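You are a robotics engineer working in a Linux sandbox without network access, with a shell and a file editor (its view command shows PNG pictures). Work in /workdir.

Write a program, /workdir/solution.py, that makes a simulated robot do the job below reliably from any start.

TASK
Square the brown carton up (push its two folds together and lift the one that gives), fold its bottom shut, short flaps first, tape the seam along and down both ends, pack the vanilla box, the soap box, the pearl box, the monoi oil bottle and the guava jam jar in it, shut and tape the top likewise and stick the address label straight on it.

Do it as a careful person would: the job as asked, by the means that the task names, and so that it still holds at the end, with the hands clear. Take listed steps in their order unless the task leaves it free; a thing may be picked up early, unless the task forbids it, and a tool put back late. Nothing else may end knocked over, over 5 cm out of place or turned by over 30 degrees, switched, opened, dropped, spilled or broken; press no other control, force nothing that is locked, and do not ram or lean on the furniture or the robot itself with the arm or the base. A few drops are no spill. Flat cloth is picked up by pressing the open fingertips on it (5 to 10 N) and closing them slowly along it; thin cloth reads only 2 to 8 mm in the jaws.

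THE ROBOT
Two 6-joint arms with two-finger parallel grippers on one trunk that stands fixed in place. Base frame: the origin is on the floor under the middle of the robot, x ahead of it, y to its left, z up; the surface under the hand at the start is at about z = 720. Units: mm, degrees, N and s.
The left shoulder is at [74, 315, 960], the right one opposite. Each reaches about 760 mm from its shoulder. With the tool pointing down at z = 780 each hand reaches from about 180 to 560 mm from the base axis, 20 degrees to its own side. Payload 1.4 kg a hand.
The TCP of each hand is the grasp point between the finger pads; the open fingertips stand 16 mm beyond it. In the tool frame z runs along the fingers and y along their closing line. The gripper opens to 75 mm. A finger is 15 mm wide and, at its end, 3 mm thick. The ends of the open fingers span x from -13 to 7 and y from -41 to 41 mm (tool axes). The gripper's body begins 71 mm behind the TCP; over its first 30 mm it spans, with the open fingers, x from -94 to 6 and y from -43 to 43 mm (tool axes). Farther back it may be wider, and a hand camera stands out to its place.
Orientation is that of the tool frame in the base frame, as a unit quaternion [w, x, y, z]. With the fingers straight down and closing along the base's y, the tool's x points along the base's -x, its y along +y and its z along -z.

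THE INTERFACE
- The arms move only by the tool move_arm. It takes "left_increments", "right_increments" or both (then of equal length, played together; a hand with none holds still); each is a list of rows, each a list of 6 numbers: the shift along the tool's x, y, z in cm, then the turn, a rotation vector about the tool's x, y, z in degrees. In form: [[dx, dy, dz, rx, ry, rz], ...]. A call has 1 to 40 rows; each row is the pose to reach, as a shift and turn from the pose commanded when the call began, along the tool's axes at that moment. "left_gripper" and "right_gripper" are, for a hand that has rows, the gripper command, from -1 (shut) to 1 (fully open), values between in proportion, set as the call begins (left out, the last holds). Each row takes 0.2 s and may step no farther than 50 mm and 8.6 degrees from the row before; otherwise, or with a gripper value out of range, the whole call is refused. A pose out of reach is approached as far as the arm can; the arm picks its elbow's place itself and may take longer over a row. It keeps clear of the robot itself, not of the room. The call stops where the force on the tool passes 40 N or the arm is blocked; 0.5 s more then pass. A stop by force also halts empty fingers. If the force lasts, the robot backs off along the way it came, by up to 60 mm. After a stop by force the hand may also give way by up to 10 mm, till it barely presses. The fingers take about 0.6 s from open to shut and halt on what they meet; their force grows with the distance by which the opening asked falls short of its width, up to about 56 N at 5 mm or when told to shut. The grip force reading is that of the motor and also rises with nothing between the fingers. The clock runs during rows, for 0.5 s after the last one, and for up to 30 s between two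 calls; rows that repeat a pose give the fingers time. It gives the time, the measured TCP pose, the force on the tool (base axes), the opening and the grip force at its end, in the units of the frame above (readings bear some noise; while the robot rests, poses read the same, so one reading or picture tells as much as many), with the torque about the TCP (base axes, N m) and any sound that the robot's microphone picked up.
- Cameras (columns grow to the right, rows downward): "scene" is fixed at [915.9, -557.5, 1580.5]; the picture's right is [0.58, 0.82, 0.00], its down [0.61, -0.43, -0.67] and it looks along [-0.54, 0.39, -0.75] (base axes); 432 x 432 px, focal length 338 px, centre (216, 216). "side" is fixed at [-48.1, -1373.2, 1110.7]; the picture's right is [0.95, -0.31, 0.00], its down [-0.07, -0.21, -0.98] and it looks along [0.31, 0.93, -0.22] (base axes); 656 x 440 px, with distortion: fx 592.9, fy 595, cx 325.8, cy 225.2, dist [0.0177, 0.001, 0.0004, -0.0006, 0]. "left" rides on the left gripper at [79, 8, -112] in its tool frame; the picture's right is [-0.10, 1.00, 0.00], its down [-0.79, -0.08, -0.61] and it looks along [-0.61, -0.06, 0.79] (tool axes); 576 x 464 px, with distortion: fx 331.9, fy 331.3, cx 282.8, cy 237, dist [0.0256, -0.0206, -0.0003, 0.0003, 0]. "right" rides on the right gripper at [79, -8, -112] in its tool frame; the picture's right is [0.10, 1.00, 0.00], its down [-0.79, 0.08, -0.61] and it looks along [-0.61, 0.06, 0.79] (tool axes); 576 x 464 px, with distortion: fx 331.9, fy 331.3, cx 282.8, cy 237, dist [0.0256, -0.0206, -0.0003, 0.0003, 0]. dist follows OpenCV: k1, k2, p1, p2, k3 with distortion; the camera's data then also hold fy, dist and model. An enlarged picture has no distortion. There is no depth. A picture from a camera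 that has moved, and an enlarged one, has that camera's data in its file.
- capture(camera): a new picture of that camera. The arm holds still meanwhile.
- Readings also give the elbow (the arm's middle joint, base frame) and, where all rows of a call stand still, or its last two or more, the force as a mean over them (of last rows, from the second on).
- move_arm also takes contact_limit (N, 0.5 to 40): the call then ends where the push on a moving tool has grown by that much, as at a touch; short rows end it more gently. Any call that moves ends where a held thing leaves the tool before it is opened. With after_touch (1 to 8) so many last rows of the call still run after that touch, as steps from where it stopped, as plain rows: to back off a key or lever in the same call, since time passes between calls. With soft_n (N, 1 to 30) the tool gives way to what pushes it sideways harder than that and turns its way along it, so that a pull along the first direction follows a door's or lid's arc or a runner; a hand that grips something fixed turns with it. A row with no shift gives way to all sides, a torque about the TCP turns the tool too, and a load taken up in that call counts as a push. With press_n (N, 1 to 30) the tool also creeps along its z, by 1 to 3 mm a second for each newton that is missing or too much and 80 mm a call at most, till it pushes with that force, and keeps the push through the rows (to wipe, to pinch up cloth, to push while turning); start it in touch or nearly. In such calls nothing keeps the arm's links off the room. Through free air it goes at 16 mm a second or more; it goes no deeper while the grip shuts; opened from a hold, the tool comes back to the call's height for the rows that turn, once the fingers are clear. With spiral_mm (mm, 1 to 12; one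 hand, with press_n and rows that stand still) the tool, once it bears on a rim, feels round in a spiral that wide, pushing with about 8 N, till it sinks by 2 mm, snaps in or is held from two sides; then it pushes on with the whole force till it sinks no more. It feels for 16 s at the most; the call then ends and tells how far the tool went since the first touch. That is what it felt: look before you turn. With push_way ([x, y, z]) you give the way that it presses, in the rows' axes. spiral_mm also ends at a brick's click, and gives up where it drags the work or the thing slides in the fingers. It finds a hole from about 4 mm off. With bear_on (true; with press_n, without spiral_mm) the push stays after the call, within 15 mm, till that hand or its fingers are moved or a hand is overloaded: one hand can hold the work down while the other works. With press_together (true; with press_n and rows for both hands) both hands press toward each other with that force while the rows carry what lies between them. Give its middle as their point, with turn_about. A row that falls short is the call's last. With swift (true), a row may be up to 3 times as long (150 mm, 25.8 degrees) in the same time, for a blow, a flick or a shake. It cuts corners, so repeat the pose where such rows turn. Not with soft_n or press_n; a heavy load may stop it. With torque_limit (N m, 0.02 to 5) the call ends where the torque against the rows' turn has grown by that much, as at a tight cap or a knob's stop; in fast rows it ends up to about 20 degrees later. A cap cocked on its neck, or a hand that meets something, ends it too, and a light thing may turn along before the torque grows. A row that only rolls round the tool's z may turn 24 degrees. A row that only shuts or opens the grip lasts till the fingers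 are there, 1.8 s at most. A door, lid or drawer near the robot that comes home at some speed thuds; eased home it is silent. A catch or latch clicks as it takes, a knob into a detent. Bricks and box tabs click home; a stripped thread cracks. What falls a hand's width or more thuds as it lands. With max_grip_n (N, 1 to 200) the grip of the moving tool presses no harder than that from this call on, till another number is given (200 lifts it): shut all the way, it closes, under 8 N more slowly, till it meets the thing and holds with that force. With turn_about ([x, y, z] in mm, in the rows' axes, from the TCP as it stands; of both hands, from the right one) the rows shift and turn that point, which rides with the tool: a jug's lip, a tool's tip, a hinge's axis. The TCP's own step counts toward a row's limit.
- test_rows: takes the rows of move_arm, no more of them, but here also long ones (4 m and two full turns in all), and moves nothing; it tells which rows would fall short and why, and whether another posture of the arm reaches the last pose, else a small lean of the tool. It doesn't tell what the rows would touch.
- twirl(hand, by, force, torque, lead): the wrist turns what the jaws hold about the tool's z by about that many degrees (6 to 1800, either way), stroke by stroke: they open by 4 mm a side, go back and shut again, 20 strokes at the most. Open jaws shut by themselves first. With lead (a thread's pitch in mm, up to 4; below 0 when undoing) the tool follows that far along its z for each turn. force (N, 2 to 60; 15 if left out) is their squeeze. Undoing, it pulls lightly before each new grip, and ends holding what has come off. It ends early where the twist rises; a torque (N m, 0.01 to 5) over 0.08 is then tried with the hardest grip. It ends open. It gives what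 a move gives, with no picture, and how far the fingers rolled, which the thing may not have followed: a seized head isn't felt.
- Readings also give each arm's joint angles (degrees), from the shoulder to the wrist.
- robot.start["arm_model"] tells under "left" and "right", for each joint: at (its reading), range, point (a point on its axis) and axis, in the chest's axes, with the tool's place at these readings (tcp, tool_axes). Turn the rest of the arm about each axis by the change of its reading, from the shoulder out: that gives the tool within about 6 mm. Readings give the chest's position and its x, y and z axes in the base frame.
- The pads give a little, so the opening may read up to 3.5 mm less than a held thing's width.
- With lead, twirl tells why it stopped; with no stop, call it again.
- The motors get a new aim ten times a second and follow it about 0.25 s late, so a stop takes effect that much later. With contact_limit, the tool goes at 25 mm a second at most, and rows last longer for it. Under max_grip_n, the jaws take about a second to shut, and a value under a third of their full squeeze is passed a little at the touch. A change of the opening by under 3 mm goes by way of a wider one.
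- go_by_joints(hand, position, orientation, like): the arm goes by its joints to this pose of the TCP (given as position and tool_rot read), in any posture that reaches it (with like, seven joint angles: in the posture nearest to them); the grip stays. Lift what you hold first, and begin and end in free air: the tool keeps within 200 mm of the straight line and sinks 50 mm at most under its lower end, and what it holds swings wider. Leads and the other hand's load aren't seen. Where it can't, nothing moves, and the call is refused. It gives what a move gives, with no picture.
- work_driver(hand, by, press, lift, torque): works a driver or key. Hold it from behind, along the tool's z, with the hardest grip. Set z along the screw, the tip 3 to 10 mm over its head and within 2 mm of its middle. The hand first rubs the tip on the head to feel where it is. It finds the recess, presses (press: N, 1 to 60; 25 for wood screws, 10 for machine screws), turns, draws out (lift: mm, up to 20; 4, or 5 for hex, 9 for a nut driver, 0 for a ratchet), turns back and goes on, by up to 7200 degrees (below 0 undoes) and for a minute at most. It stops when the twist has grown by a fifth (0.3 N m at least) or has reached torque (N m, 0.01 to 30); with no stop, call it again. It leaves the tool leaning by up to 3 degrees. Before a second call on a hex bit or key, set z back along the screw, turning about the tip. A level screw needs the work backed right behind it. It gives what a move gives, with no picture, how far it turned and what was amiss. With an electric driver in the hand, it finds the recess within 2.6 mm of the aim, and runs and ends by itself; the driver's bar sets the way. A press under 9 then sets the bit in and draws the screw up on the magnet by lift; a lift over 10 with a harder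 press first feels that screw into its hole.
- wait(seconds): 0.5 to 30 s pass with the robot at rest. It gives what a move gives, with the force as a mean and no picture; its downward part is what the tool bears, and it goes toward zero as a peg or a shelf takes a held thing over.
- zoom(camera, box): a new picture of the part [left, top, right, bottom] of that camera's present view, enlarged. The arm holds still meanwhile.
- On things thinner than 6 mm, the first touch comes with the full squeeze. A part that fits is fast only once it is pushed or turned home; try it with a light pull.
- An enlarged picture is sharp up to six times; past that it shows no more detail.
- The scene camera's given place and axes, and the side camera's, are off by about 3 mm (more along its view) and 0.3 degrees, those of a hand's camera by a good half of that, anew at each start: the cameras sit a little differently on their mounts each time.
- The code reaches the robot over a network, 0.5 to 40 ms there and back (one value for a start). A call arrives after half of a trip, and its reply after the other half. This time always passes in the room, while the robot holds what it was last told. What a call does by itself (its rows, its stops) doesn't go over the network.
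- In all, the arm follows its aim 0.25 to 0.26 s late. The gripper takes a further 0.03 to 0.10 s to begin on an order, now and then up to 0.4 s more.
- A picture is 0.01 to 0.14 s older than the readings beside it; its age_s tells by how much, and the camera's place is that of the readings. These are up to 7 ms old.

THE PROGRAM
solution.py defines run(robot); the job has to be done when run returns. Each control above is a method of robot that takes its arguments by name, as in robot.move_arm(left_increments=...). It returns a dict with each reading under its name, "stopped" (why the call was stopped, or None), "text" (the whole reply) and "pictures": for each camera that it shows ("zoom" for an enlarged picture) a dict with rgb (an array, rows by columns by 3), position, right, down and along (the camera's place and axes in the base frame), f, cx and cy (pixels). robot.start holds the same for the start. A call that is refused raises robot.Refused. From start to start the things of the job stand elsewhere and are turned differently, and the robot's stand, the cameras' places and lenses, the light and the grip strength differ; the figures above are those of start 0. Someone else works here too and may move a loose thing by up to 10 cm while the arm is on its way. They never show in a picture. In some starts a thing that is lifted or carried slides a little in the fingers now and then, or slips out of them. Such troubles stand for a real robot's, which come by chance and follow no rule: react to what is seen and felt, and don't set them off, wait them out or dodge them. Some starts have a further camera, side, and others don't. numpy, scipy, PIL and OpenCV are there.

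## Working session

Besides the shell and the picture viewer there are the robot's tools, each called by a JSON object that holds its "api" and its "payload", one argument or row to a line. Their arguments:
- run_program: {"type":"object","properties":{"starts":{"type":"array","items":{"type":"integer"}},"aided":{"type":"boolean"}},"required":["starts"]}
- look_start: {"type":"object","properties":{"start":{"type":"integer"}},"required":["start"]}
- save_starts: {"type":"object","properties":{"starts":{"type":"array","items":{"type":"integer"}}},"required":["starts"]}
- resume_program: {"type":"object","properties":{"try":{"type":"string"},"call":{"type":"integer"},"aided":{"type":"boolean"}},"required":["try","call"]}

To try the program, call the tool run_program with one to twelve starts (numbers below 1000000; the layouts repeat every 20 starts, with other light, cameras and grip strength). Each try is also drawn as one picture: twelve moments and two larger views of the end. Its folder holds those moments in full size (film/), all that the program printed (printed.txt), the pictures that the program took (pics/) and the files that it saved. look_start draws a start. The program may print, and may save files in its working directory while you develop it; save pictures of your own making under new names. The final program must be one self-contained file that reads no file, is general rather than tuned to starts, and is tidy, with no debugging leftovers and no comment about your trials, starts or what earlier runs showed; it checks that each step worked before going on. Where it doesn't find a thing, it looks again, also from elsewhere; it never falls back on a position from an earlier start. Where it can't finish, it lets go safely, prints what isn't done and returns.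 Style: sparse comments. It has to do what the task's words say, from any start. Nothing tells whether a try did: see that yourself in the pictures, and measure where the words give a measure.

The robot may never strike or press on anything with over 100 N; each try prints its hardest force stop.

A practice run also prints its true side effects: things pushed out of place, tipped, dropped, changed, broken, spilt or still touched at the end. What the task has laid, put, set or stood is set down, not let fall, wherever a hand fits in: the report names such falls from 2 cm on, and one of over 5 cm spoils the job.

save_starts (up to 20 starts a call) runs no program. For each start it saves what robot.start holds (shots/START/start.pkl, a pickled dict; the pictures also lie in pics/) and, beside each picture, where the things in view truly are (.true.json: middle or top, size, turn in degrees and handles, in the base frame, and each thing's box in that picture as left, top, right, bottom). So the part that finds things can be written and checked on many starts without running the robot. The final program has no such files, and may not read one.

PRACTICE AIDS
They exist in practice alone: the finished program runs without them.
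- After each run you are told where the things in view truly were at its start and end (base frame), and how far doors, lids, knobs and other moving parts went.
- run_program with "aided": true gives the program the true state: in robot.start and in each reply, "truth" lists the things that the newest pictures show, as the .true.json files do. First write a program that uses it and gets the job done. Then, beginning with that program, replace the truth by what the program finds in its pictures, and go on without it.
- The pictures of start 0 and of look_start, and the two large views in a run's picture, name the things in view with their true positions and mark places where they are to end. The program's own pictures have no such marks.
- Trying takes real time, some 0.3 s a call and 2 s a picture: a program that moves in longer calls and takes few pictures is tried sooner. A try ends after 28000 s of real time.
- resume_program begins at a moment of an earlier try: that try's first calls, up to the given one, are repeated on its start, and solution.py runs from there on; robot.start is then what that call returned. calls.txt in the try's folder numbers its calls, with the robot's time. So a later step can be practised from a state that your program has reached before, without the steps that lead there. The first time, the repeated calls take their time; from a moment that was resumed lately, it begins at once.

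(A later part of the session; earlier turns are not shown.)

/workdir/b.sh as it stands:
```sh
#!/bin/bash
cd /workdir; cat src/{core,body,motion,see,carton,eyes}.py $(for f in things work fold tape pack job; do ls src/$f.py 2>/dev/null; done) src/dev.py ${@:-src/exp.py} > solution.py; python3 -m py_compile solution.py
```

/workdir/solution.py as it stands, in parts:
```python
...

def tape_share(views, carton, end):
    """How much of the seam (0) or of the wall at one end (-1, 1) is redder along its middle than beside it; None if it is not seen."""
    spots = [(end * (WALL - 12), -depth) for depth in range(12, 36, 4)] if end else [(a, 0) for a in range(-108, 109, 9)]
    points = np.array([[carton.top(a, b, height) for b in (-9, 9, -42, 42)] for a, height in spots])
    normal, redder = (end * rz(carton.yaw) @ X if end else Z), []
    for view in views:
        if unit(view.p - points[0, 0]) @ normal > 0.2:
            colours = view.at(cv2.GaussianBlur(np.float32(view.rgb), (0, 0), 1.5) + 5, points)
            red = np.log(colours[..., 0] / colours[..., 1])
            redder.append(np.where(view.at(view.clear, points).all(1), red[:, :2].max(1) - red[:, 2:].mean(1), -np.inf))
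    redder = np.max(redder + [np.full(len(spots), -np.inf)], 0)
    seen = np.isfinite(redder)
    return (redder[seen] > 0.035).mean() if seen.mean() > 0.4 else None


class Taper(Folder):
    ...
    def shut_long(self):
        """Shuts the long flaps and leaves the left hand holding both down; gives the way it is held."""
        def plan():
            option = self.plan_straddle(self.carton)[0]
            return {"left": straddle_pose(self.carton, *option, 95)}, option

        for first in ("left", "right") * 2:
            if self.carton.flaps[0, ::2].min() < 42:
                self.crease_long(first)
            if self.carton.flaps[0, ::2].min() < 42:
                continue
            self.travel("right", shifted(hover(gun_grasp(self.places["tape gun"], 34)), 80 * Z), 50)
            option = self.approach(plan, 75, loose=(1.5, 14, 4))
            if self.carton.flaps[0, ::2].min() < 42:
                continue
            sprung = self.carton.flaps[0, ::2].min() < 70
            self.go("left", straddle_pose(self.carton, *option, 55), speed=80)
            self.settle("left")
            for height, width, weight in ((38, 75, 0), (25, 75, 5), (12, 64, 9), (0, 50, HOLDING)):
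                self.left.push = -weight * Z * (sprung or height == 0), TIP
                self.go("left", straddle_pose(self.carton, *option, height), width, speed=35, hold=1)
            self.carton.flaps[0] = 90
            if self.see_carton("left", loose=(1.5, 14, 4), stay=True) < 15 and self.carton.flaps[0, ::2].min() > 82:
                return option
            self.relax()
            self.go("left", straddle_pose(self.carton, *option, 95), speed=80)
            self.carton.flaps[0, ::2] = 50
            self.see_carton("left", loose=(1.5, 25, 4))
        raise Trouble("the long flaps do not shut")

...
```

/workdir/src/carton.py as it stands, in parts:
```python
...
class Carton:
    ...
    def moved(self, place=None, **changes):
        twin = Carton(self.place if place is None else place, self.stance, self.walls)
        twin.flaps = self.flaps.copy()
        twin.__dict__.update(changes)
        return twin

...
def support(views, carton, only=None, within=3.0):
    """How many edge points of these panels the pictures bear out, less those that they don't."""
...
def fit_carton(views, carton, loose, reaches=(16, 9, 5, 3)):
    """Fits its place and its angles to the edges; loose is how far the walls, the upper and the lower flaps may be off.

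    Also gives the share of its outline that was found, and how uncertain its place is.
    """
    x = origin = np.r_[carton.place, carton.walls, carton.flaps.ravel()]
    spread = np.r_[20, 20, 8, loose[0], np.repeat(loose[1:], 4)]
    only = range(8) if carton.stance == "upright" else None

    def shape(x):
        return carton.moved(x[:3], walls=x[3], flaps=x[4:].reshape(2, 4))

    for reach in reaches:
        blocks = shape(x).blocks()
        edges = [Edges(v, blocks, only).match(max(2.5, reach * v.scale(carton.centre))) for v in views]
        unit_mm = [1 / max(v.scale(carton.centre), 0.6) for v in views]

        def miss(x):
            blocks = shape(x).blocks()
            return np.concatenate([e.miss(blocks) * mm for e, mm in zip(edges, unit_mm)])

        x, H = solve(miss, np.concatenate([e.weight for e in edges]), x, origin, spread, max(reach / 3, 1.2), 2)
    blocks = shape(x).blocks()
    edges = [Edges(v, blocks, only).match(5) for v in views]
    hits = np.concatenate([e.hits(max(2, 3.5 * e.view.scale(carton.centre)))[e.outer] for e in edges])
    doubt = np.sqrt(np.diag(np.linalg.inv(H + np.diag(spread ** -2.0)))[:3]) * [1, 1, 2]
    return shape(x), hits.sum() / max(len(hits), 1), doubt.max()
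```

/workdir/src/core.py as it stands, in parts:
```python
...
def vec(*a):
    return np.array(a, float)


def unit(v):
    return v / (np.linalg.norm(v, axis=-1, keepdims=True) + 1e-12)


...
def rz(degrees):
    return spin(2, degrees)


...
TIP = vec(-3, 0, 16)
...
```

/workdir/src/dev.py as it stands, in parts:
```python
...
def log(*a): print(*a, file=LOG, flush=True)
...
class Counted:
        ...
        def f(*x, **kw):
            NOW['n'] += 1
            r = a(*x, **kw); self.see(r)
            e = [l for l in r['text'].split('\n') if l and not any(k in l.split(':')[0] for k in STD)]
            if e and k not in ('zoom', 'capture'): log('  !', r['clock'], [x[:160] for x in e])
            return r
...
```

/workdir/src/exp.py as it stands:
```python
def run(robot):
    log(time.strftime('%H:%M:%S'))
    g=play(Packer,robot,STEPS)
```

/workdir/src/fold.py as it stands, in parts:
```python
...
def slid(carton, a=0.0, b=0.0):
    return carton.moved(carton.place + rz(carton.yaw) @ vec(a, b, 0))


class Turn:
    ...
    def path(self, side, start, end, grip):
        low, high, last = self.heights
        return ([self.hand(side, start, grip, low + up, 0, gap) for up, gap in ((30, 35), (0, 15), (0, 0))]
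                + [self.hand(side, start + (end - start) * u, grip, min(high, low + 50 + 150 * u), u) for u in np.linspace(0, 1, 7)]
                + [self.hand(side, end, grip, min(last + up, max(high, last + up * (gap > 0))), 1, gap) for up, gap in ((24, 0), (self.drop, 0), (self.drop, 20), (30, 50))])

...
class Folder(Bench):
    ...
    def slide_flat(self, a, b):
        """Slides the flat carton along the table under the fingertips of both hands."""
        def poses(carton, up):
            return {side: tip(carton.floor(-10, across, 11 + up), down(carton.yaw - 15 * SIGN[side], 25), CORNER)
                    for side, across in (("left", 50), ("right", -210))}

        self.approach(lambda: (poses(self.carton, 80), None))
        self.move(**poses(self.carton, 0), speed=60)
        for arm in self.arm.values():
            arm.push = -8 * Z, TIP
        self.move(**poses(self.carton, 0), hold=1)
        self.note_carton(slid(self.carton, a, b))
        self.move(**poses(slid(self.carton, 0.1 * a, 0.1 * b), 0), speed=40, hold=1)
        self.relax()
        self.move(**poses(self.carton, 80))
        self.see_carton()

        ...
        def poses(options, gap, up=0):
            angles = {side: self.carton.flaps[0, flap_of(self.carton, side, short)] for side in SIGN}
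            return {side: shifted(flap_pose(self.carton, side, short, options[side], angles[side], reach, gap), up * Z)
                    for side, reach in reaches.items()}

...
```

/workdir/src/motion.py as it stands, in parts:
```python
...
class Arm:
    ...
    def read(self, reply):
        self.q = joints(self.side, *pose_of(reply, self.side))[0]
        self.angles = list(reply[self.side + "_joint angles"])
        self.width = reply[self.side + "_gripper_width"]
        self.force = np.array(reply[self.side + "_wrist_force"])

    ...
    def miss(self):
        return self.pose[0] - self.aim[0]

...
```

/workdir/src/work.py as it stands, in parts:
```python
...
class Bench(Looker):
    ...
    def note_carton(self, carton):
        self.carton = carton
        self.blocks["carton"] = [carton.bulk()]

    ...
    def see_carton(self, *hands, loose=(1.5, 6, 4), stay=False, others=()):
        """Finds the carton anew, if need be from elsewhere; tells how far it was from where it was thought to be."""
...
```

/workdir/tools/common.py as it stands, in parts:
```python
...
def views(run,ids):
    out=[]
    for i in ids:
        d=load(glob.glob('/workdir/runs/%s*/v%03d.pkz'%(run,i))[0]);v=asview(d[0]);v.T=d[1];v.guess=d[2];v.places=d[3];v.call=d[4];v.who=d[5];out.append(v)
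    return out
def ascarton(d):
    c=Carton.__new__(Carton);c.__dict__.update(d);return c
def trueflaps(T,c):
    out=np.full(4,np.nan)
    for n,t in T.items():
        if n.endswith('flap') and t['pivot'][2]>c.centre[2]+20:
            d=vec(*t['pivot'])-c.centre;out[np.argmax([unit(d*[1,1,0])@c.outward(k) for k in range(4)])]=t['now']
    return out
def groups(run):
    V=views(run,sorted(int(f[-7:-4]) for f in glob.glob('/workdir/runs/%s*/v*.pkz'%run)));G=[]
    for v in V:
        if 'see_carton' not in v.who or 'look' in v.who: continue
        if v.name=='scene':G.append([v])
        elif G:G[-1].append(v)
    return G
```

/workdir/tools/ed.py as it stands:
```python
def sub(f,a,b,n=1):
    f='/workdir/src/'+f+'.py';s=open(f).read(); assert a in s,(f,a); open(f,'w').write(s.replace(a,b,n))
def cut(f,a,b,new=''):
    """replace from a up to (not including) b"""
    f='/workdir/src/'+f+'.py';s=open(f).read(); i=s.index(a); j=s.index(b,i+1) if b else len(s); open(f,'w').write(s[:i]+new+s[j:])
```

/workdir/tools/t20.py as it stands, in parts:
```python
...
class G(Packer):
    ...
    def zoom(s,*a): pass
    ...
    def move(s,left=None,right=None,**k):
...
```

View /workdir/view/a.png

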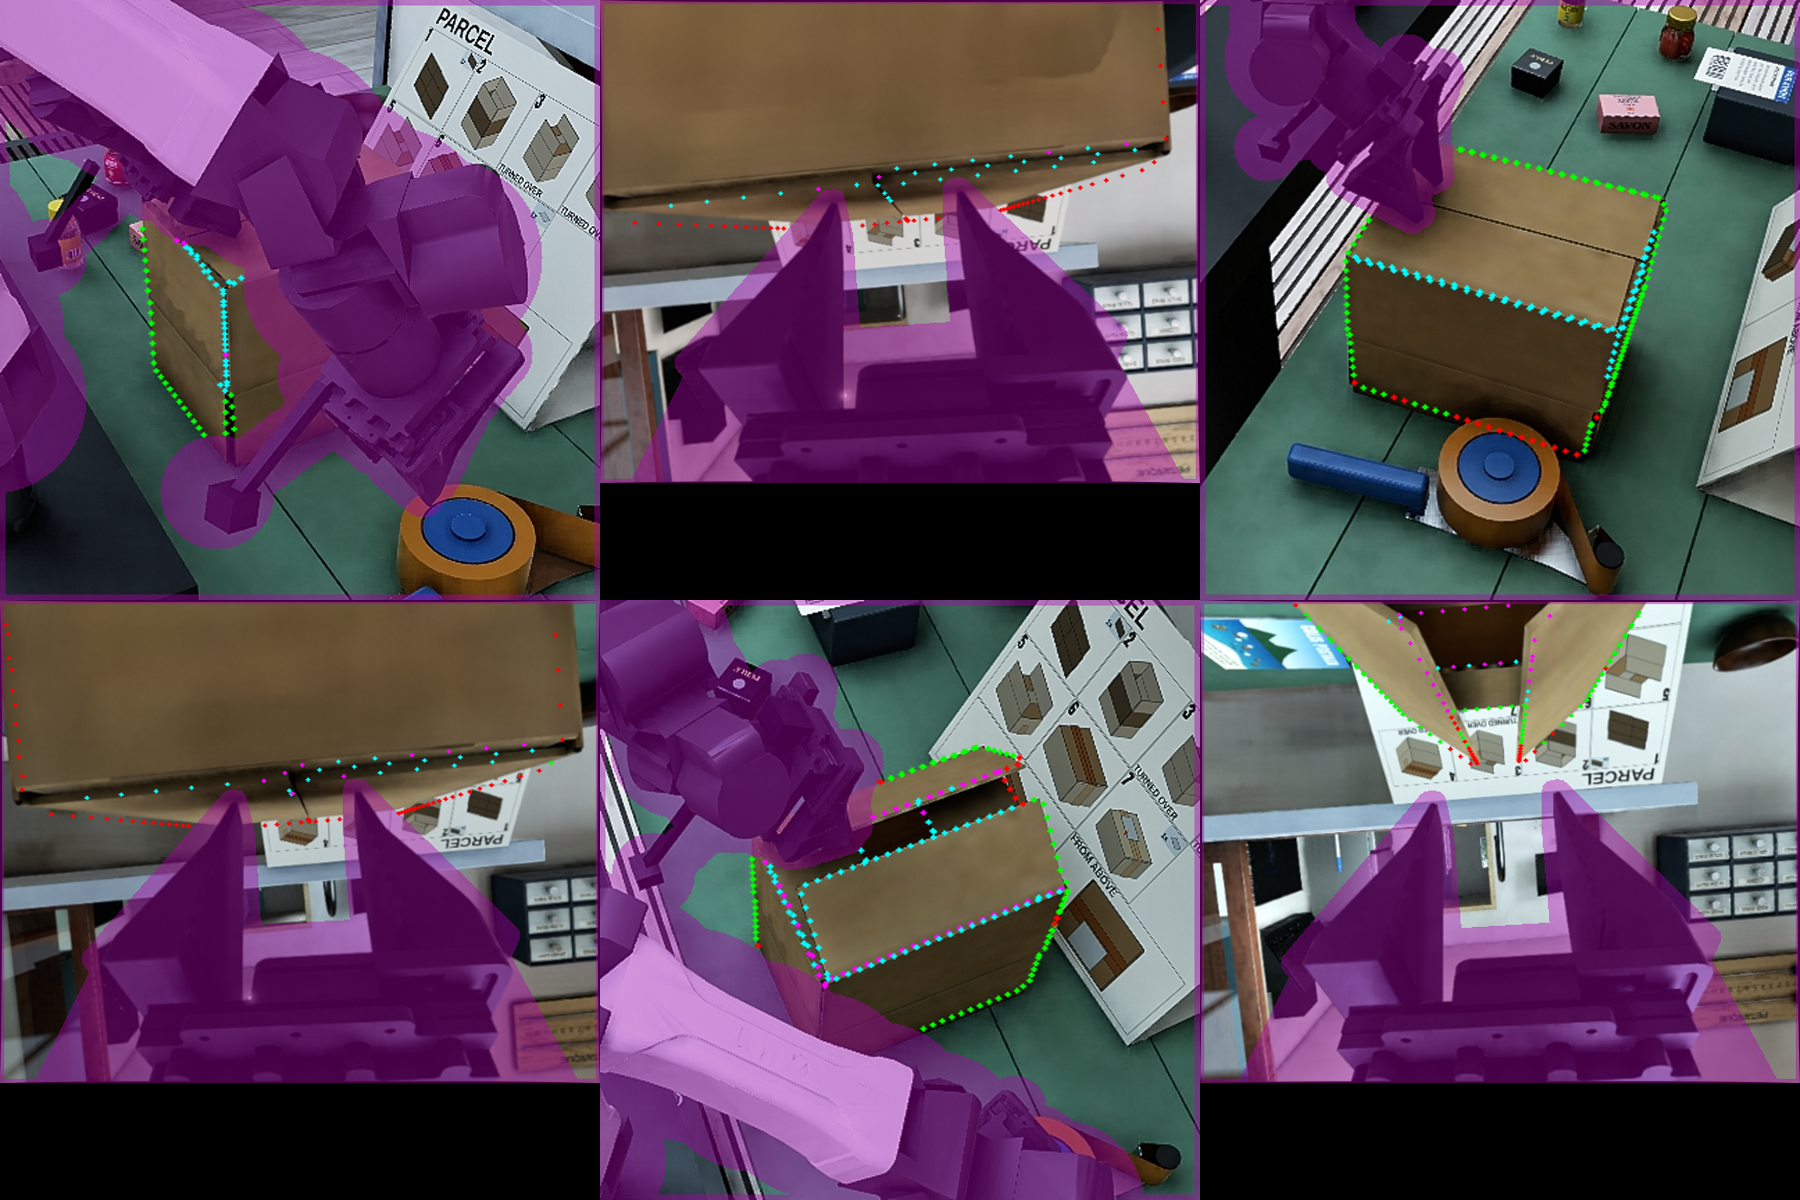

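```bash
cd /workdir; cat > tools/s.sh <<'E'
#!/bin/bash
# s.sh RUN: one line per start with the checkpoint times, stops and odd sightings
cd /workdir; for d in runs/$1*; do echo "${d#runs/}: $(grep '== ck' $d/log.txt | awk '{printf "%s:%s/%s ",substr($2,3),$4,substr($5,2)}') $(tail -2 $d/log.txt | grep -i 'error\|trouble' | cut -c1-90)"; grep -n '  ! ' $d/log.txt | grep -v "heard: *\(rip\|snap\)" | cut -c1-${2:-170} | head -${3:-4}; grep -n 'SAW.*off \(inf\|[0-9][0-9][0-9]\|[1-9][0-9]\)\b' $d/log.txt | cut -c1-130 | head -${3:-4}; done
E
chmod +x tools/s.sh; tools/s.sh 062; for s in 20 21 23 24 25 27 29 31; do echo $s $(grep 'shut_long l.*F.*,1[0-9]' runs/062_start$s/log.txt | awk '{print $5,$7,$8,$9}' | tr '\n' '|'); done
```

```text
062_start20: 01:50/88 02:79/163 03:101/192 04:126/246 05:141/275  sol.Trouble: the long flaps do not shut
66:  SAW v29 97/98 lying [405.5 -81.3   0.1] w94 1,-2,0,1 0,-1,0,-1 off 10 
062_start21: 01:48/86 02:79/163 03:108/204 04:133/259 05:147/286  sol.Trouble: the long flaps do not shut
66:  SAW v28 91/89 lying [ 354.7 -133.9    0.5] w94 -1,0,0,-2 1,-1,-1,-1 off 16 
93:  SAW v35 95/92 legs [387.6   3.8  99.1] w91 -1,-1,-1,-1 0,-2,-1,0 off 100 
170:  SAW v52 56/48/60 legs [ 411.7 -101.9    3.4] w93 90,90,90,90 -6,0,-2,-2 off inf 
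184:  SAW v58 60/53/58 legs [ 410.7 -103.     3.2] w93 90,90,90,90 -8,0,-2,-1 off inf 
062_start23: 01:52/89 02:83/163 03:105/196 04:130/247 05:173/311  sol.Trouble: the long flaps do not shut
70:  SAW v30 95/94 lying [ 496.2 -105.7    3.4] w92 0,3,-1,-1 -3,1,-1,5 off 10 
224:  SAW v71 60/63/57 legs [ 457.4 -108.6   -2. ] w92 90,90,90,90 0,-5,3,-6 off inf 
236:  SAW v77 61/60/59 legs [ 456.8 -108.    -2. ] w92 90,90,90,90 1,-5,3,-6 off inf 
062_start24: 01:50/79 02:80/155 03:109/197 04:133/251 05:147/280  sol.Trouble: the long flaps do not shut
67:  SAW v29 86/86 lying [ 505.2 -131.3    0.2] w93 0,0,0,-1 0,0,0,-2 off 11 
94:  SAW v36 95/93 legs [406.8  -0.7  90.8] w93 0,3,0,-1 0,1,1,1 off 100 
168:  SAW v53 52/40/56 legs [ 419.  -132.5   -1.9] w93 90,90,90,90 -1,1,1,0 off inf 
195:  SAW v65 60/58/58 legs [ 418.8 -132.6   -2.1] w93 90,90,90,90 -1,1,1,0 off inf 
062_start25: 01:50/85 02:81/161 03:103/197 04:129/256 05:144/284  sol.Trouble: the long flaps do not shut
167:  SAW v50 57/57/57 legs [ 426.  -105.2    5.1] w92 90,90,90,90 4,-1,0,-1 off inf 
181:  SAW v56 59/59/57 legs [ 426.1 -105.4    5.1] w92 90,90,90,90 4,0,0,0 off inf 
195:  SAW v62 54/58/55 legs [ 425.5 -106.     5.1] w92 90,90,90,90 4,0,0,0 off inf 
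209:  SAW v68 58/54/60 legs [ 425.6 -105.7    5.2] w92 90,90,90,90 4,0,0,-1 off inf 
062_start27: 01:48/81 02:99/181 03:128/228 04:153/280 05:168/310  sol.Trouble: the long flaps do not shut
45:  SAW v28 81 lying [506.9 105.6   3.2] w2 0,0,0,0 0,0,0,0 off 21 
53:  SAW v32 86 lying [506.6 103.1   3. ] w2 0,0,0,0 0,0,0,0 off 23 
109:  SAW v43 90/85 legs [400.3  -0.   90.4] w90 5,10,-2,2 0,1,1,-1 off 100 
062_start29: 01:50/91 02:81/170 03:110/213 04:134/264 05:147/291  sol.Trouble: the long flaps do not shut
68:  SAW v29 96/96 lying [443.   57.3  23.9] w92 0,0,-1,-3 -3,3,-1,-1 off 13 
95:  SAW v36 89/87 legs [377.6  -6.7  90.2] w91 -4,0,2,0 0,3,1,-1 off 100 
062_start31: 01:50/87 02:81/162 03:103/191 04:128/243 05:143/272  sol.Trouble: the long flaps do not shut
20 e-5,1,-3 L82 fbf=90 |e-8,1,-2 |e-6,-3,-2 |e-8,-2,-2 |e-3,0,-2 |
21 e-1,1,-4 bbf=90 fbf=90 |e-5,3,-3 bbf=90 fbf=90 |e0,4,-4 bbf=90 fbf=90 |e1,2,-4 bbf=90 fbf=90 |
23 e-4,-1,0 L87 bbf=90 fbf=90|e-4,-1,0 L88 bbf=90 fbf=90|e-5,-2,0 L91 bbf=90 fbf=90|e1,3,0 brow=465,-21,861,178,90 bbf=53 fbf=53|e-3,-2,0 L92 fbf=90 |
24 e-8,2,-3 L84 fbf=89 |e-5,8,-3 bbf=90 fbf=88 |e-6,7,-3 L80 bbf=90 fbf=88|e-5,10,-3 bbf=90 fbf=87 |
25 e-3,0,-3 bbf=90 fbf=90 |e-2,1,-3 bbf=90 fbf=90 |e-1,0,-3 bbf=90 fbf=90 |e-6,1,-2 bbf=90 fbf=89 |
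27 e-2,0,-3 L80 bbf=90 fbf=90|e-2,1,-3 bbf=90 fbf=90 |e-4,-1,-3 bbf=90 fbf=90 |e-4,2,-3 bbf=90 fbf=90 |
29 e-4,0,-2 fbf=90 |e-4,-2,-1 bbf=90 fbf=90 |e0,-1,-2 |e-5,-2,-2 |e-2,-4,-2 |e-4,-1,-2 |
31 e-3,3,-1 bbf=90 fbf=89 |e-2,2,-2 bbf=90 fbf=90 |e-3,5,-1 bbf=90 fbf=89 |e-2,7,-1 bbf=90 fbf=88 |
```

```bash
cd /workdir; sed -n 36,62p runs/062_start27/log.txt | cut -c1-140; grep -A46 '== 4 to_taping' runs/062_start23/log.txt | grep 'choose\|SAW\|grip' | cut -c1-150
```

```text
== ck01 call 48 t81 cpu 24 01:04:14
== 1 square
m49 t89 arrive/travel l e0,-1,2 F-4,1,0 
m50 t92 arrive/travel r e0,1,3 F-3,-2,1 
  SAW v27 83 lying [506.7 109.7   3.8] w2 0,0,0,0 0,0,0,0 off 1 
m54 t95 make_room/slide_flat l e-1,0,2 F0,1,2 r e0,1,3 F0,-2,2 
m55 t96 make_room/slide_flat l e-4,1,-2 F0,0,8 r e-2,0,0 F-2,-1,12 
m56 t98 make_room/slide_flat l e-7,24,-5 F-2,4,8 r e-3,22,0 F1,5,7 
m57 t99 make_room/slide_flat l e2,5,-3 F0,0,-1 r e-1,3,-3 F0,-1,-2 brow=508,106,722,-87,0
  SAW v28 81 lying [506.9 105.6   3.2] w2 0,0,0,0 0,0,0,0 off 21 
m59 t101 arrive/travel l e-2,1,-5 F2,-1,0 
m60 t102 arrive/travel r e2,0,5 F-2,-2,1 
  SAW v31 91 lying [506.7 105.3   3.2] w2 0,0,0,0 0,0,0,0 off 0 
m64 t104 make_room/slide_flat l e-1,2,2 F-1,0,2 r e1,1,2 F0,-1,1 
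m65 t105 make_room/slide_flat l e-4,2,-2 F1,-1,8 r e-1,-1,0 F0,-1,14 
m66 t107 make_room/slide_flat l e-6,26,-4 F0,3,9 r e-2,22,-1 F2,5,7 
m67 t108 make_room/slide_flat l e0,5,-3 F0,0,-2 r e-1,3,-3 F-2,0,-1 
  SAW v32 86 lying [506.6 103.1   3. ] w2 0,0,0,0 0,0,0,0 off 23 
  choose plan/plan_squaring ['-45', '15', '0', '110'] 1
m69 t111 arrive/travel l e-4,0,-4 F2,0,0 
m70 t113 arrive/travel r e-1,0,3 F-3,0,1 
  SAW v35 89 lying [506.2 103.2   3.1] w2 0,0,0,0 0,0,0,0 off 0 
m74 t114 square/raise_walls l e-1,2,2 F0,1,2 r e2,0,3 F0,0,1 
m75 t115 raise_walls/settle l e2,-1,0 F-2,0,1 r e-1,0,0 F-5,0,1 
m76 t116 raise_walls/settle l e-2,-1,0 F-1,0,1 
m77 t117 square/raise_walls l e-3,0,1 F-4,3,5 r e0,0,1 F-1,0,2 brow=507,104,726,-87,2
m78 t118 square/raise_walls l e-4,2,0 F0,2,3 r e1,-4,1 F-2,-1,2 
  choose to_taping/bring ['458', '-110', '0'] 18
  choose bring/step_toward ['0', '0', '0'] 8
  choose plan/plan_drag ['right', '2', '0', '45', '0'] 39
  SAW v42 92 legs [471.5  -3.5 102.4] w93 -4,90,1,92 -1,3,1,4 off 4 
  grip right 3.0
  SAW v44 86 legs [461.  -55.1  50.7] w93 -3,89,1,88 4,1,2,0 off 5 
  choose bring/step_toward ['0', '30', '0'] 8
  choose plan/plan_drag ['right', '2', '0', '30', '0'] 27
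  SAW v46 84 legs [461.6 -55.   50.7] w93 -3,90,1,88 5,0,4,-1 off 1 
  grip right 2.9
  SAW v48 82 legs [489.3 -79.7  25.2] w92 -2,90,1,88 4,-2,3,-1 off 3 
  choose bring/step_toward ['1', '0', '0'] 14
  choose plan/plan_drag ['right', '0', '0', '30', '0'] 30
  SAW v50 81 legs [489.3 -79.9  25.1] w92 -2,89,1,87 4,-3,3,0 off 0 
  grip right 2.7
  SAW v52 79 legs [ 459.3 -117.1   -0.2] w91 0,90,2,85 5,0,3,-5 off 7 
  choose plan/plan_flaps ['0', '0', '0'] 66
  choose plan/plan_flaps ['0', '0', '0'] 93
```

```bash
cd /workdir; python3 - <<'E'
exec(open('tools/ed.py').read())
sub('tape','''            if self.see_carton("left", loose=(1.5, 14, 4), stay=True) < 15 and self.carton.flaps[0, ::2].min() > 82:
''','''            if abs(self.left.miss[2] + 2) < 9 and lies_shut([self.zoom(self.carton.centre, 290)], self.carton):
''')
sub('tape','''def tape_share(''','''def lies_shut(views, carton):
    """Whether the views fit shut long flaps at least as well as one that has sprung up."""
    def fit(*flaps):
        return support(views, carton.moved(flaps=np.array([flaps, carton.flaps[1]])), range(8), 4)

    return fit(90, 90, 90, 90) > max(fit(53, 90, 90, 90), fit(90, 90, 53, 90)) - 2


def tape_share(''')
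sub('carton','''    x = origin = np.r_[carton.place, carton.walls, carton.flaps.ravel()]''','''    x = origin = np.r_[carton.place, carton.walls, carton.flaps[0], np.full(4, 90 * (carton.stance == "upright"))]''')
sub('fold','''        self.note_carton(slid(self.carton, a, b))
        self.move(**poses(slid(self.carton, 0.1 * a, 0.1 * b), 0), speed=40, hold=1)
''','''        self.note_carton(slid(self.carton, a, b))
        for arm in self.arm.values():
            arm.push = rz(self.carton.yaw) @ unit(vec(a, b, 0)) * 4 - 8 * Z, TIP
        self.move(**poses(self.carton, 0), speed=40, hold=1)
''')
E
cat > tools/t33.py <<'E'
exec(open('tools/common.py').read())
for run in sorted(glob.glob('runs/062*')):
    out=[]
    for G in groups(os.path.basename(run)):
        v=G[0];c=ascarton(v.guess)
        if c.stance!='legs' or c.flaps[0,0]<40: continue
        t=trueflaps(v.T,c)
        def fit(*f): return support([v],c.moved(flaps=np.array([f,c.flaps[1]*0])),range(8),4)
        out.append('%d,%d:%+.0f'%(t[0],t[2],fit(90,90,90,90)-max(fit(53,90,90,90),fit(90,90,53,90))))
    print(run[5:],*out)
E
python3 tools/t33.py
```

```text
062_start20 53,53:-13 90,90:-5 90,90:+1 90,90:+1 90,90:-3 90,90:-0 90,90:+0 90,90:-3 90,90:-0 90,90:+0 90,90:-2 90,90:+0 90,90:+1 90,90:-3 90,90:+1
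062_start21 53,53:-2 90,90:-3 53,53:-2 53,53:-1 90,89:-1 53,53:-1 53,53:-1 90,90:-0 53,53:-1 53,53:-1 90,90:-2 53,53:-1
062_start23 53,53:-6 90,90:-2 53,53:-10 53,53:-10 90,90:-2 53,53:-9 53,53:-9 90,90:-2 53,53:-11 53,53:-9 90,90:-2 53,53:-11
062_start24 53,53:-1 90,88:+0 53,53:-2 53,53:-2 90,88:+1 53,53:-3 53,53:+0 90,88:+0 53,53:-2 53,53:-2 90,87:+2 53,53:-3
062_start25 53,53:-3 90,90:-3 53,53:-13 53,53:-10 90,90:-4 53,53:-12 53,53:-10 90,90:-4 53,53:-12 53,53:-10 90,89:-4 53,53:-12
062_start27 53,53:-5 90,90:-2 53,53:-7 53,53:-6 90,90:-2 53,53:-6 53,53:-7 90,90:-2 53,53:-6 53,53:-7 90,90:-2 53,53:-6
062_start29 53,53:-4 90,89:-1 53,53:-14 53,53:-13 90,90:+0 90,90:-3 90,90:+4 90,90:+3 90,90:+3 90,90:+4 90,90:+2 90,90:+2 90,90:+4 90,90:+2 90,90:+2 90,90:+3 90,90:+1 90,90:+2
062_start31 53,53:-18 90,89:-2 53,53:-24 53,53:-23 90,89:-3 53,53:-22 53,53:-22 90,89:-3 53,53:-21 53,53:-21 90,88:-2 53,53:-23
```

```bash
cd /workdir; python3 - <<'E'
exec(open('tools/ed.py').read())
cut('tape','def lies_shut','def tape_share')
sub('tape',''' and lies_shut([self.zoom(self.carton.centre, 290)], self.carton):''',':')
E
./b.sh
```

```text
(no output)
```

{"api": "run_program", "payload": {
  "starts": [22,24,25,29],
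  "aided": true
}}

```text
start 22: the program ran to its end; ended at 1056 s after 592 calls; force stops 0; side effects: none; picture: runs/063_start22/film.png
truly, at the start (base frame, mm): brown carton middle [361.0, 122.0, 722.0], turned -76.0 degrees; vanilla box middle [587.0, -456.0, 733.0], turned -177.0 degrees; brown carton inside top [312.0, 110.0, 808.0], turned -76.0 degrees; soap box middle [335.0, 559.0, 734.0], turned 159.0 degrees; pearl box middle [273.0, 362.0, 737.0], turned 83.0 degrees; monoi oil bottle middle [260.0, 434.0, 759.0], turned 38.0 degrees; guava jam jar middle [436.0, 322.0, 753.0], turned -180.0 degrees; address label middle [533.0, 423.0, 795.0], turned -99.0 degrees; brown carton front bottom flap middle [265.0, 98.0, 722.0], turned to 0.0 degrees (shut 90.0, open 0.0); brown carton back bottom flap middle [305.0, -67.0, 732.0], turned to 0.0 degrees (shut 90.0, open 0.0); brown carton left bottom flap middle [260.0, 133.0, 729.0], turned to 0.0 degrees (shut 90.0, open 0.0); brown carton back wall middle [401.0, -43.0, 732.0], turned to 178.0 degrees (shut 90.0, open 0.0); brown carton right bottom flap middle [318.0, -100.0, 725.0], turned to -0.0 degrees (shut 90.0, open 0.0); brown carton left wall middle [352.0, 156.0, 729.0], turned to 2.0 degrees (shut 90.0, open 0.0); brown carton right wall middle [410.0, -77.0, 725.0], turned to 2.0 degrees (shut 90.0, open 0.0); brown carton left top flap middle [444.0, 179.0, 729.0], turned to 0.0 degrees (shut 90.0, open 0.0)
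truly, at the end (base frame, mm): brown carton middle [449.0, -160.0, 777.0], turned -172.0 degrees; vanilla box middle [372.0, -37.0, 740.0], turned 14.0 degrees; brown carton inside top [437.0, -74.0, 728.0], turned -172.0 degrees; soap box middle [507.0, -24.0, 741.0], turned -171.0 degrees; pearl box middle [514.0, -94.0, 745.0], turned 6.0 degrees; monoi oil bottle middle [440.0, -115.0, 762.0], turned 13.0 degrees; guava jam jar middle [447.0, -74.0, 756.0], turned 160.0 degrees; address label middle [449.0, -21.0, 835.0], turned -81.0 degrees; blue tape gun middle [412.0, -276.0, 749.0], turned 3.0 degrees; label feeder middle [559.0, 419.0, 757.0], turned -99.0 degrees; red tea towel middle [405.0, -769.0, 744.0]; brown carton right top flap middle [356.0, -84.0, 829.0], turned to 90.0 degrees (shut 90.0, open 0.0); brown carton front top flap middle [443.0, -117.0, 833.0], turned to 90.1 degrees (shut 90.0, open 0.0)
truly, parts that move: brown carton front bottom flap turns from 90 (shut) to 0 (open) degrees: 0 at the start, -2.7 to 90.3 on the way, 90 at the end; brown carton back bottom flap turns from 90 (shut) to 0 (open) degrees: 0 at the start, -0.9 to 90.3 on the way, 90 at the end; brown carton left bottom flap turns from 90 (shut) to 0 (open) degrees: 0 at the start, 0 to 149 on the way, 89.7 at the end; brown carton back wall turns from 90 (shut) to 0 (open) degrees: 178 at the start, 45 to 178 on the way, 92.2 at the end; brown carton right bottom flap turns from 90 (shut) to 0 (open) degrees: -0 at the start, -0 to 150.5 on the way, 89.7 at the end; brown carton left wall turns from 90 (shut) to 0 (open) degrees: 2 at the start, 2 to 95.5 on the way, 87.8 at the end; brown carton right wall turns from 90 (shut) to 0 (open) degrees: 2 at the start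, 2 to 135 on the way, 87.8 at the end; brown carton left top flap turns from 90 (shut) to 0 (open) degrees: 0 at the start, 0 to 140.3 on the way, 90 at the end

start 24: the program ran to its end; ended at 635 s after 342 calls; force stops 1, the hardest at 41 N; side effects: gift carton right is still touched; picture: runs/063_start24/film.png
truly, at the start (base frame, mm): brown carton middle [505.0, -15.0, 722.0], turned -90.0 degrees; vanilla box middle [598.0, -626.0, 733.0], turned 85.0 degrees; brown carton inside top [455.0, -15.0, 808.0], turned -90.0 degrees; soap box middle [423.0, 372.0, 734.0], turned -88.0 degrees; pearl box middle [570.0, 337.0, 737.0], turned -66.0 degrees; monoi oil bottle middle [371.0, 208.0, 759.0], turned 152.0 degrees; guava jam jar middle [494.0, 256.0, 753.0], turned -117.0 degrees; address label middle [665.0, 245.0, 795.0], turned -90.0 degrees; brown carton back bottom flap middle [406.0, -185.0, 732.0], turned to 0.0 degrees (shut 90.0, open 0.0); brown carton front bottom flap middle [406.0, -15.0, 722.0], turned to 0.0 degrees (shut 90.0, open 0.0); brown carton right bottom flap middle [410.0, -220.0, 725.0], turned to -0.0 degrees (shut 90.0, open 0.0); brown carton left bottom flap middle [410.0, 20.0, 729.0], turned to 0.0 degrees (shut 90.0, open 0.0); brown carton back wall middle [505.0, -185.0, 732.0], turned to 178.0 degrees (shut 90.0, open 0.0); brown carton right wall middle [505.0, -220.0, 725.0], turned to 2.0 degrees (shut 90.0, open 0.0); brown carton left wall middle [505.0, 20.0, 729.0], turned to 2.0 degrees (shut 90.0, open 0.0); brown carton back top flap middle [604.0, -185.0, 732.0], turned to 0.0 degrees (shut 90.0, open 0.0)
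truly, at the end (base frame, mm): brown carton middle [266.0, 17.0, 860.0], turned -151.0 degrees; vanilla box middle [598.0, -626.0, 733.0], turned 85.0 degrees; brown carton inside top [307.0, -58.0, 911.0], turned -151.0 degrees; soap box middle [423.0, 372.0, 734.0], turned -88.0 degrees; pearl box middle [570.0, 337.0, 737.0], turned -66.0 degrees; monoi oil bottle middle [371.0, 208.0, 759.0], turned 152.0 degrees; guava jam jar middle [494.0, 256.0, 753.0], turned -117.0 degrees; address label middle [665.0, 245.0, 795.0], turned -90.0 degrees; brown carton back wall middle [345.0, -137.0, 862.0], turned to 92.3 degrees (shut 90.0, open 0.0); brown carton right bottom flap middle [237.0, -100.0, 910.0], turned to 90.9 degrees (shut 90.0, open 0.0); brown carton right wall middle [199.0, -120.0, 858.0], turned to 87.7 degrees (shut 90.0, open 0.0); brown carton back bottom flap middle [323.0, -100.0, 918.0], turned to 89.6 degrees (shut 90.0, open 0.0); blue tape gun middle [519.0, -421.0, 749.0], turned 10.0 degrees; brown carton right top flap middle [202.0, -119.0, 764.0], turned to 0.1 degrees (shut 90.0, open 0.0); brown carton back top flap middle [347.0, -137.0, 763.0], turned to 1.2 degrees (shut 90.0, open 0.0)
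truly, parts that move: brown carton back bottom flap turns from 90 (shut) to 0 (open) degrees: 0 at the start, -1.5 to 90.3 on the way, 89.6 at the end; brown carton front bottom flap turns from 90 (shut) to 0 (open) degrees: 0 at the start, -2.6 to 90.3 on the way, 90.1 at the end; brown carton right bottom flap turns from 90 (shut) to 0 (open) degrees: -0 at the start, -0 to 151.3 on the way, 90.9 at the end; brown carton left bottom flap turns from 90 (shut) to 0 (open) degrees: 0 at the start, 0 to 145.8 on the way, 89.8 at the end; brown carton back wall turns from 90 (shut) to 0 (open) degrees: 178 at the start, 45 to 178 on the way, 92.3 at the end; brown carton right wall turns from 90 (shut) to 0 (open) degrees: 2 at the start, 2 to 135 on the way, 87.7 at the end; brown carton left wall turns from 90 (shut) to 0 (open) degrees: 2 at the start, 2 to 93.5 on the way, 87.7 at the end; brown carton back top flap turns from 90 (shut) to 0 (open) degrees: 0 at the start, 0 to 1.9 on the way, 1.2 at the end
    r = old(self, *a, **k); after(self, r, a, k); return r
  File "solution.py", line 1259, in see_carton
    raise Trouble("the carton is not to be found")
sol.Trouble: the carton is not to be found

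start 25: the program ran to its end; ended at 637 s after 354 calls; force stops 0; side effects: none; picture: runs/063_start25/film.png
truly, at the start (base frame, mm): brown carton middle [425.0, 64.0, 722.0], turned -89.0 degrees; vanilla box middle [309.0, -573.0, 733.0], turned 1.0 degrees; brown carton inside top [375.0, 64.0, 808.0], turned -89.0 degrees; soap box middle [406.0, 448.0, 734.0], turned -144.0 degrees; pearl box middle [390.0, 292.0, 737.0], turned 131.0 degrees; monoi oil bottle middle [308.0, 315.0, 759.0], turned -168.0 degrees; guava jam jar middle [274.0, 398.0, 753.0], turned -116.0 degrees; address label middle [532.0, 364.0, 795.0], turned -91.0 degrees; blue tape gun middle [435.0, -401.0, 749.0], turned 17.0 degrees; brown carton right bottom flap middle [332.0, -142.0, 725.0], turned to -0.0 degrees (shut 90.0, open 0.0); brown carton back bottom flap middle [328.0, -107.0, 732.0], turned to 0.0 degrees (shut 90.0, open 0.0); brown carton right wall middle [427.0, -141.0, 725.0], turned to 2.0 degrees (shut 90.0, open 0.0); brown carton back wall middle [427.0, -106.0, 732.0], turned to 178.0 degrees (shut 90.0, open 0.0); brown carton back top flap middle [526.0, -105.0, 732.0], turned to 0.0 degrees (shut 90.0, open 0.0)
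truly, at the end (base frame, mm): brown carton middle [277.0, -27.0, 861.0], turned -160.0 degrees; vanilla box middle [309.0, -573.0, 733.0], turned 1.0 degrees; brown carton inside top [306.0, -108.0, 911.0], turned -160.0 degrees; soap box middle [406.0, 448.0, 734.0], turned -144.0 degrees; pearl box middle [390.0, 292.0, 737.0], turned 131.0 degrees; monoi oil bottle middle [308.0, 315.0, 759.0], turned -168.0 degrees; guava jam jar middle [274.0, 398.0, 753.0], turned -116.0 degrees; address label middle [532.0, 364.0, 795.0], turned -91.0 degrees; brown carton back wall middle [330.0, -192.0, 861.0], turned to 92.2 degrees (shut 90.0, open 0.0); brown carton back bottom flap middle [315.0, -151.0, 917.0], turned to 90.2 degrees (shut 90.0, open 0.0); brown carton right bottom flap middle [230.0, -137.0, 913.0], turned to 90.0 degrees (shut 90.0, open 0.0); blue tape gun middle [434.0, -399.0, 749.0], turned 18.0 degrees; brown carton right wall middle [188.0, -151.0, 861.0], turned to 87.8 degrees (shut 90.0, open 0.0); brown carton back top flap middle [329.0, -192.0, 763.0], turned to 0.6 degrees (shut 90.0, open 0.0); brown carton right top flap middle [188.0, -150.0, 767.0], turned to -0.0 degrees (shut 90.0, open 0.0); brown carton front bottom flap middle [291.0, -67.0, 917.0], turned to 90.3 degrees (shut 90.0, open 0.0)
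truly, parts that move: brown carton right bottom flap turns from 90 (shut) to 0 (open) degrees: -0 at the start, -0 to 147.6 on the way, 90 at the end; brown carton back bottom flap turns from 90 (shut) to 0 (open) degrees: 0 at the start, -1.7 to 90.3 on the way, 90.2 at the end; brown carton right wall turns from 90 (shut) to 0 (open) degrees: 2 at the start, 2 to 135 on the way, 87.8 at the end; brown carton back wall turns from 90 (shut) to 0 (open) degrees: 178 at the start, 45 to 178 on the way, 92.2 at the end; brown carton back top flap turns from 90 (shut) to 0 (open) degrees: 0 at the start, 0 to 2.2 on the way, 0.6 at the end; brown carton left bottom flap turns from 90 (shut) to 0 (open) degrees: 0 at the start, 0 to 149.5 on the way, 90 at the end; brown carton front bottom flap turns from 90 (shut) to 0 (open) degrees: 0 at the start, -2.7 to 90.3 on the way, 90.3 at the end; brown carton left wall turns from 90 (shut) to 0 (open) degrees: 2 at the start, 2 to 95.8 on the way, 87.8 at the end
                         ~~~~~~~~~~~~~~~~^^^^^^^
  File "solution.py", line 2065, in seal
    raise Trouble("the seam is not taped from end to end")
sol.Trouble: the seam is not taped from end to end

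start 29: the program ran to its end; ended at 1213 s after 687 calls; force stops 0; side effects: none; picture: runs/063_start29/film.png
truly, at the start (base frame, mm): brown carton middle [396.0, 164.0, 722.0], turned -67.0 degrees; vanilla box middle [377.0, -466.0, 733.0], turned -153.0 degrees; brown carton inside top [350.0, 145.0, 808.0], turned -67.0 degrees; soap box middle [425.0, 373.0, 734.0], turned 24.0 degrees; pearl box middle [290.0, 401.0, 737.0], turned 171.0 degrees; monoi oil bottle middle [286.0, 559.0, 759.0], turned -2.0 degrees; guava jam jar middle [440.0, 555.0, 753.0], turned 145.0 degrees; address label middle [549.0, 437.0, 795.0], turned -90.0 degrees; brown carton back bottom flap middle [370.0, -31.0, 732.0], turned to 0.0 degrees (shut 90.0, open 0.0); brown carton front bottom flap middle [305.0, 126.0, 722.0], turned to 0.0 degrees (shut 90.0, open 0.0); brown carton right bottom flap middle [387.0, -62.0, 725.0], turned to -0.0 degrees (shut 90.0, open 0.0); brown carton left bottom flap middle [295.0, 160.0, 729.0], turned to 0.0 degrees (shut 90.0, open 0.0); brown carton back wall middle [461.0, 7.0, 732.0], turned to 178.0 degrees (shut 90.0, open 0.0); brown carton right wall middle [475.0, -26.0, 725.0], turned to 2.0 degrees (shut 90.0, open 0.0); brown carton left wall middle [382.0, 196.0, 729.0], turned to 2.0 degrees (shut 90.0, open 0.0); brown carton left top flap middle [470.0, 233.0, 729.0], turned to 0.0 degrees (shut 90.0, open 0.0)
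truly, at the end (base frame, mm): brown carton middle [457.0, -162.0, 777.0], turned -172.0 degrees; vanilla box middle [402.0, -35.0, 740.0], turned 7.0 degrees; brown carton inside top [445.0, -76.0, 728.0], turned -172.0 degrees; soap box middle [517.0, -29.0, 741.0], turned 8.0 degrees; pearl box middle [530.0, -94.0, 745.0], turned 100.0 degrees; monoi oil bottle middle [448.0, -118.0, 762.0], turned -45.0 degrees; guava jam jar middle [461.0, -79.0, 758.0], turned 120.0 degrees; address label middle [549.0, 437.0, 795.0], turned -90.0 degrees; red tea towel middle [405.0, -769.0, 744.0]; label feeder middle [575.0, 437.0, 757.0], turned -90.0 degrees; blue tape gun middle [453.0, -237.0, 749.0], turned 12.0 degrees
truly, parts that move: brown carton back bottom flap turns from 90 (shut) to 0 (open) degrees: 0 at the start, -1.8 to 90.3 on the way, 90 at the end; brown carton front bottom flap turns from 90 (shut) to 0 (open) degrees: 0 at the start, -2.9 to 90.4 on the way, 90 at the end; brown carton right bottom flap turns from 90 (shut) to 0 (open) degrees: -0 at the start, -0 to 145 on the way, 89.7 at the end; brown carton left bottom flap turns from 90 (shut) to 0 (open) degrees: 0 at the start, 0 to 153.8 on the way, 89.7 at the end; brown carton back wall turns from 90 (shut) to 0 (open) degrees: 178 at the start, 45 to 178 on the way, 91.7 at the end; brown carton right wall turns from 90 (shut) to 0 (open) degrees: 2 at the start, 2 to 135 on the way, 88.3 at the end; brown carton left wall turns from 90 (shut) to 0 (open) degrees: 2 at the start, 2 to 93.5 on the way, 88.3 at the end; brown carton left top flap turns from 90 (shut) to 0 (open) degrees: 0 at the start, 0 to 140.3 on the way, 90 at the end
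                         ~~~~~~~~~~~~~~~~^^^^^^^
  File "solution.py", line 2065, in seal
    raise Trouble("the seam is not taped from end to end")
sol.Trouble: the seam is not taped from end to end
```

```bash
cd /workdir; tools/s.sh 063 150 6; python3 - <<'E'
exec(open('tools/common.py').read())
ims=[]
for r in ('063_start22','063_start24','063_start25','063_start29'):
    ids=sorted(int(f[-7:-4]) for f in glob.glob('runs/%s/v*.pkz'%r))
    V=[v for v in views(r,ids[40:]) if 'taped' in v.who and 'see_carton' not in v.who or v.id==ids[-1] or (v.who=='look/shoot')]
    print(r,[(v.id,v.who) for v in V])
E
```

```text
063_start22: 01:54/95 02:85/167 03:107/197 04:132/259 05:146/286 06:235/443 07:258/488 08:405/712 09:419/730 10:443/782 11:458/822 12:551/988 13:551/988 14:592/1055  
249:  SAW v64 87 upright [362.5  -0.1 -17.9] w89 5,0,-2,4 90,90,90,90 off 16 
063_start24: 01:50/76 02:81/152 03:110/193 04:135/248 05:149/275 06:299/537  sol.Trouble: the carton is not to be found
298:  ! 555.6 ['stopped in row 5 (left hand): the arm was blocked (hand on something outside); the commanded pose is now the measured one']
300:  ! 558.1 ['stopped in row 7 (left hand): the arm was blocked (hand on something outside); the commanded pose is now the measured one']
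308:  ! 571.5 ['stopped in row 6 (right hand): the force on the tool passed its limit at 41 N (the readings are from after the stop); the commanded po
310:  ! 575.3 ['stopped in row 14 (right hand): the arm was blocked (hand on something outside); the commanded pose is now the measured one']
68:  SAW v29 88/88 lying [ 506.2 -131.6    0.2] w93 0,0,0,-1 0,0,0,-2 off 11 
95:  SAW v36 95/92 legs [412.9  -2.3  91.1] w93 0,3,0,-2 0,0,1,1 off 100 
223:  SAW v59 84/85 legs [ 414.2 -139.4    0.5] w93 87,70,90,90 1,2,0,1 off 11 
285:  SAW v71 80/85 legs [ 401.4 -123.3    7.8] w93 89,76,89,41 0,0,0,1 off 16 
063_start25: 01:50/83 02:81/159 03:103/190 04:128/248 05:143/274  sol.Trouble: the seam is not taped from end to end
339:  ! 608.7 ['right hand out of reach, approached as far as the arm can: row 1 (row 1: joint 4 at its end (1 is at the shoulder); short by 9.0 mm an
343:  ! 613.6 ['right hand out of reach, approached as far as the arm can: row 8 (row 8: joint 6 at its end (1 is at the shoulder); short by 9.0 mm an
345:  ! 614.5 ['right hand out of reach, approached as far as the arm can: row 1 (row 1: joint 6 at its end (1 is at the shoulder); short by 15.0 mm a
289:  SAW v67 15/96/92 legs [ 296.7 -118.3   12.4] w91 97,90,67,90 1,1,0,0 off 122 
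354:  SAW v78 91/87 legs [ 301.1 -109.3   19.5] w91 97,90,67,90 1,-1,0,0 off 17 
063_start29: 01:50/87 02:81/165 03:110/208 04:135/263 05:149/289 06:238/449 07:261/488 08:412/703 09:426/719 10:450/771 11:475/840  sol.Trouble: the seam is not taped from end to end
68:  SAW v29 100/97 lying [443.1  63.2  22.5] w92 0,0,-1,-3 -3,1,0,0 off 10 
95:  SAW v36 85/86 legs [377.5  -8.5  92.3] w93 -4,1,0,-1 0,4,0,-1 off 100 
249:  SAW v65 87 upright [395.6  45.1 -16.6] w89 -3,-2,4,2 90,90,90,90 off 13 
412:  SAW v104 91 upright [406.9   9.9 -87.1] w89 -2,-5,3,3 90,90,90,90 off 15 
446:  SAW v115 53/53/53/65/63/64 upright [406.8   7.8 -87. ] w88 -1,86,-1,90 90,90,90,90 off 100 
063_start22 [(59, 'taped/look'), (60, 'seal/taped'), (131, 'taped/look'), (132, 'seal/taped'), (136, 'label')]
063_start24 [(60, 'taped/look'), (61, 'seal/taped'), (72, 'taped/look'), (73, 'seal/taped'), (86, 'turn_over/see_carton')]
063_start25 [(78, 'taped/see_carton')]
063_start29 [(60, 'taped/look'), (61, 'seal/taped'), (133, 'taped/look'), (134, 'seal/taped'), (154, 'taped/see_carton')]
```

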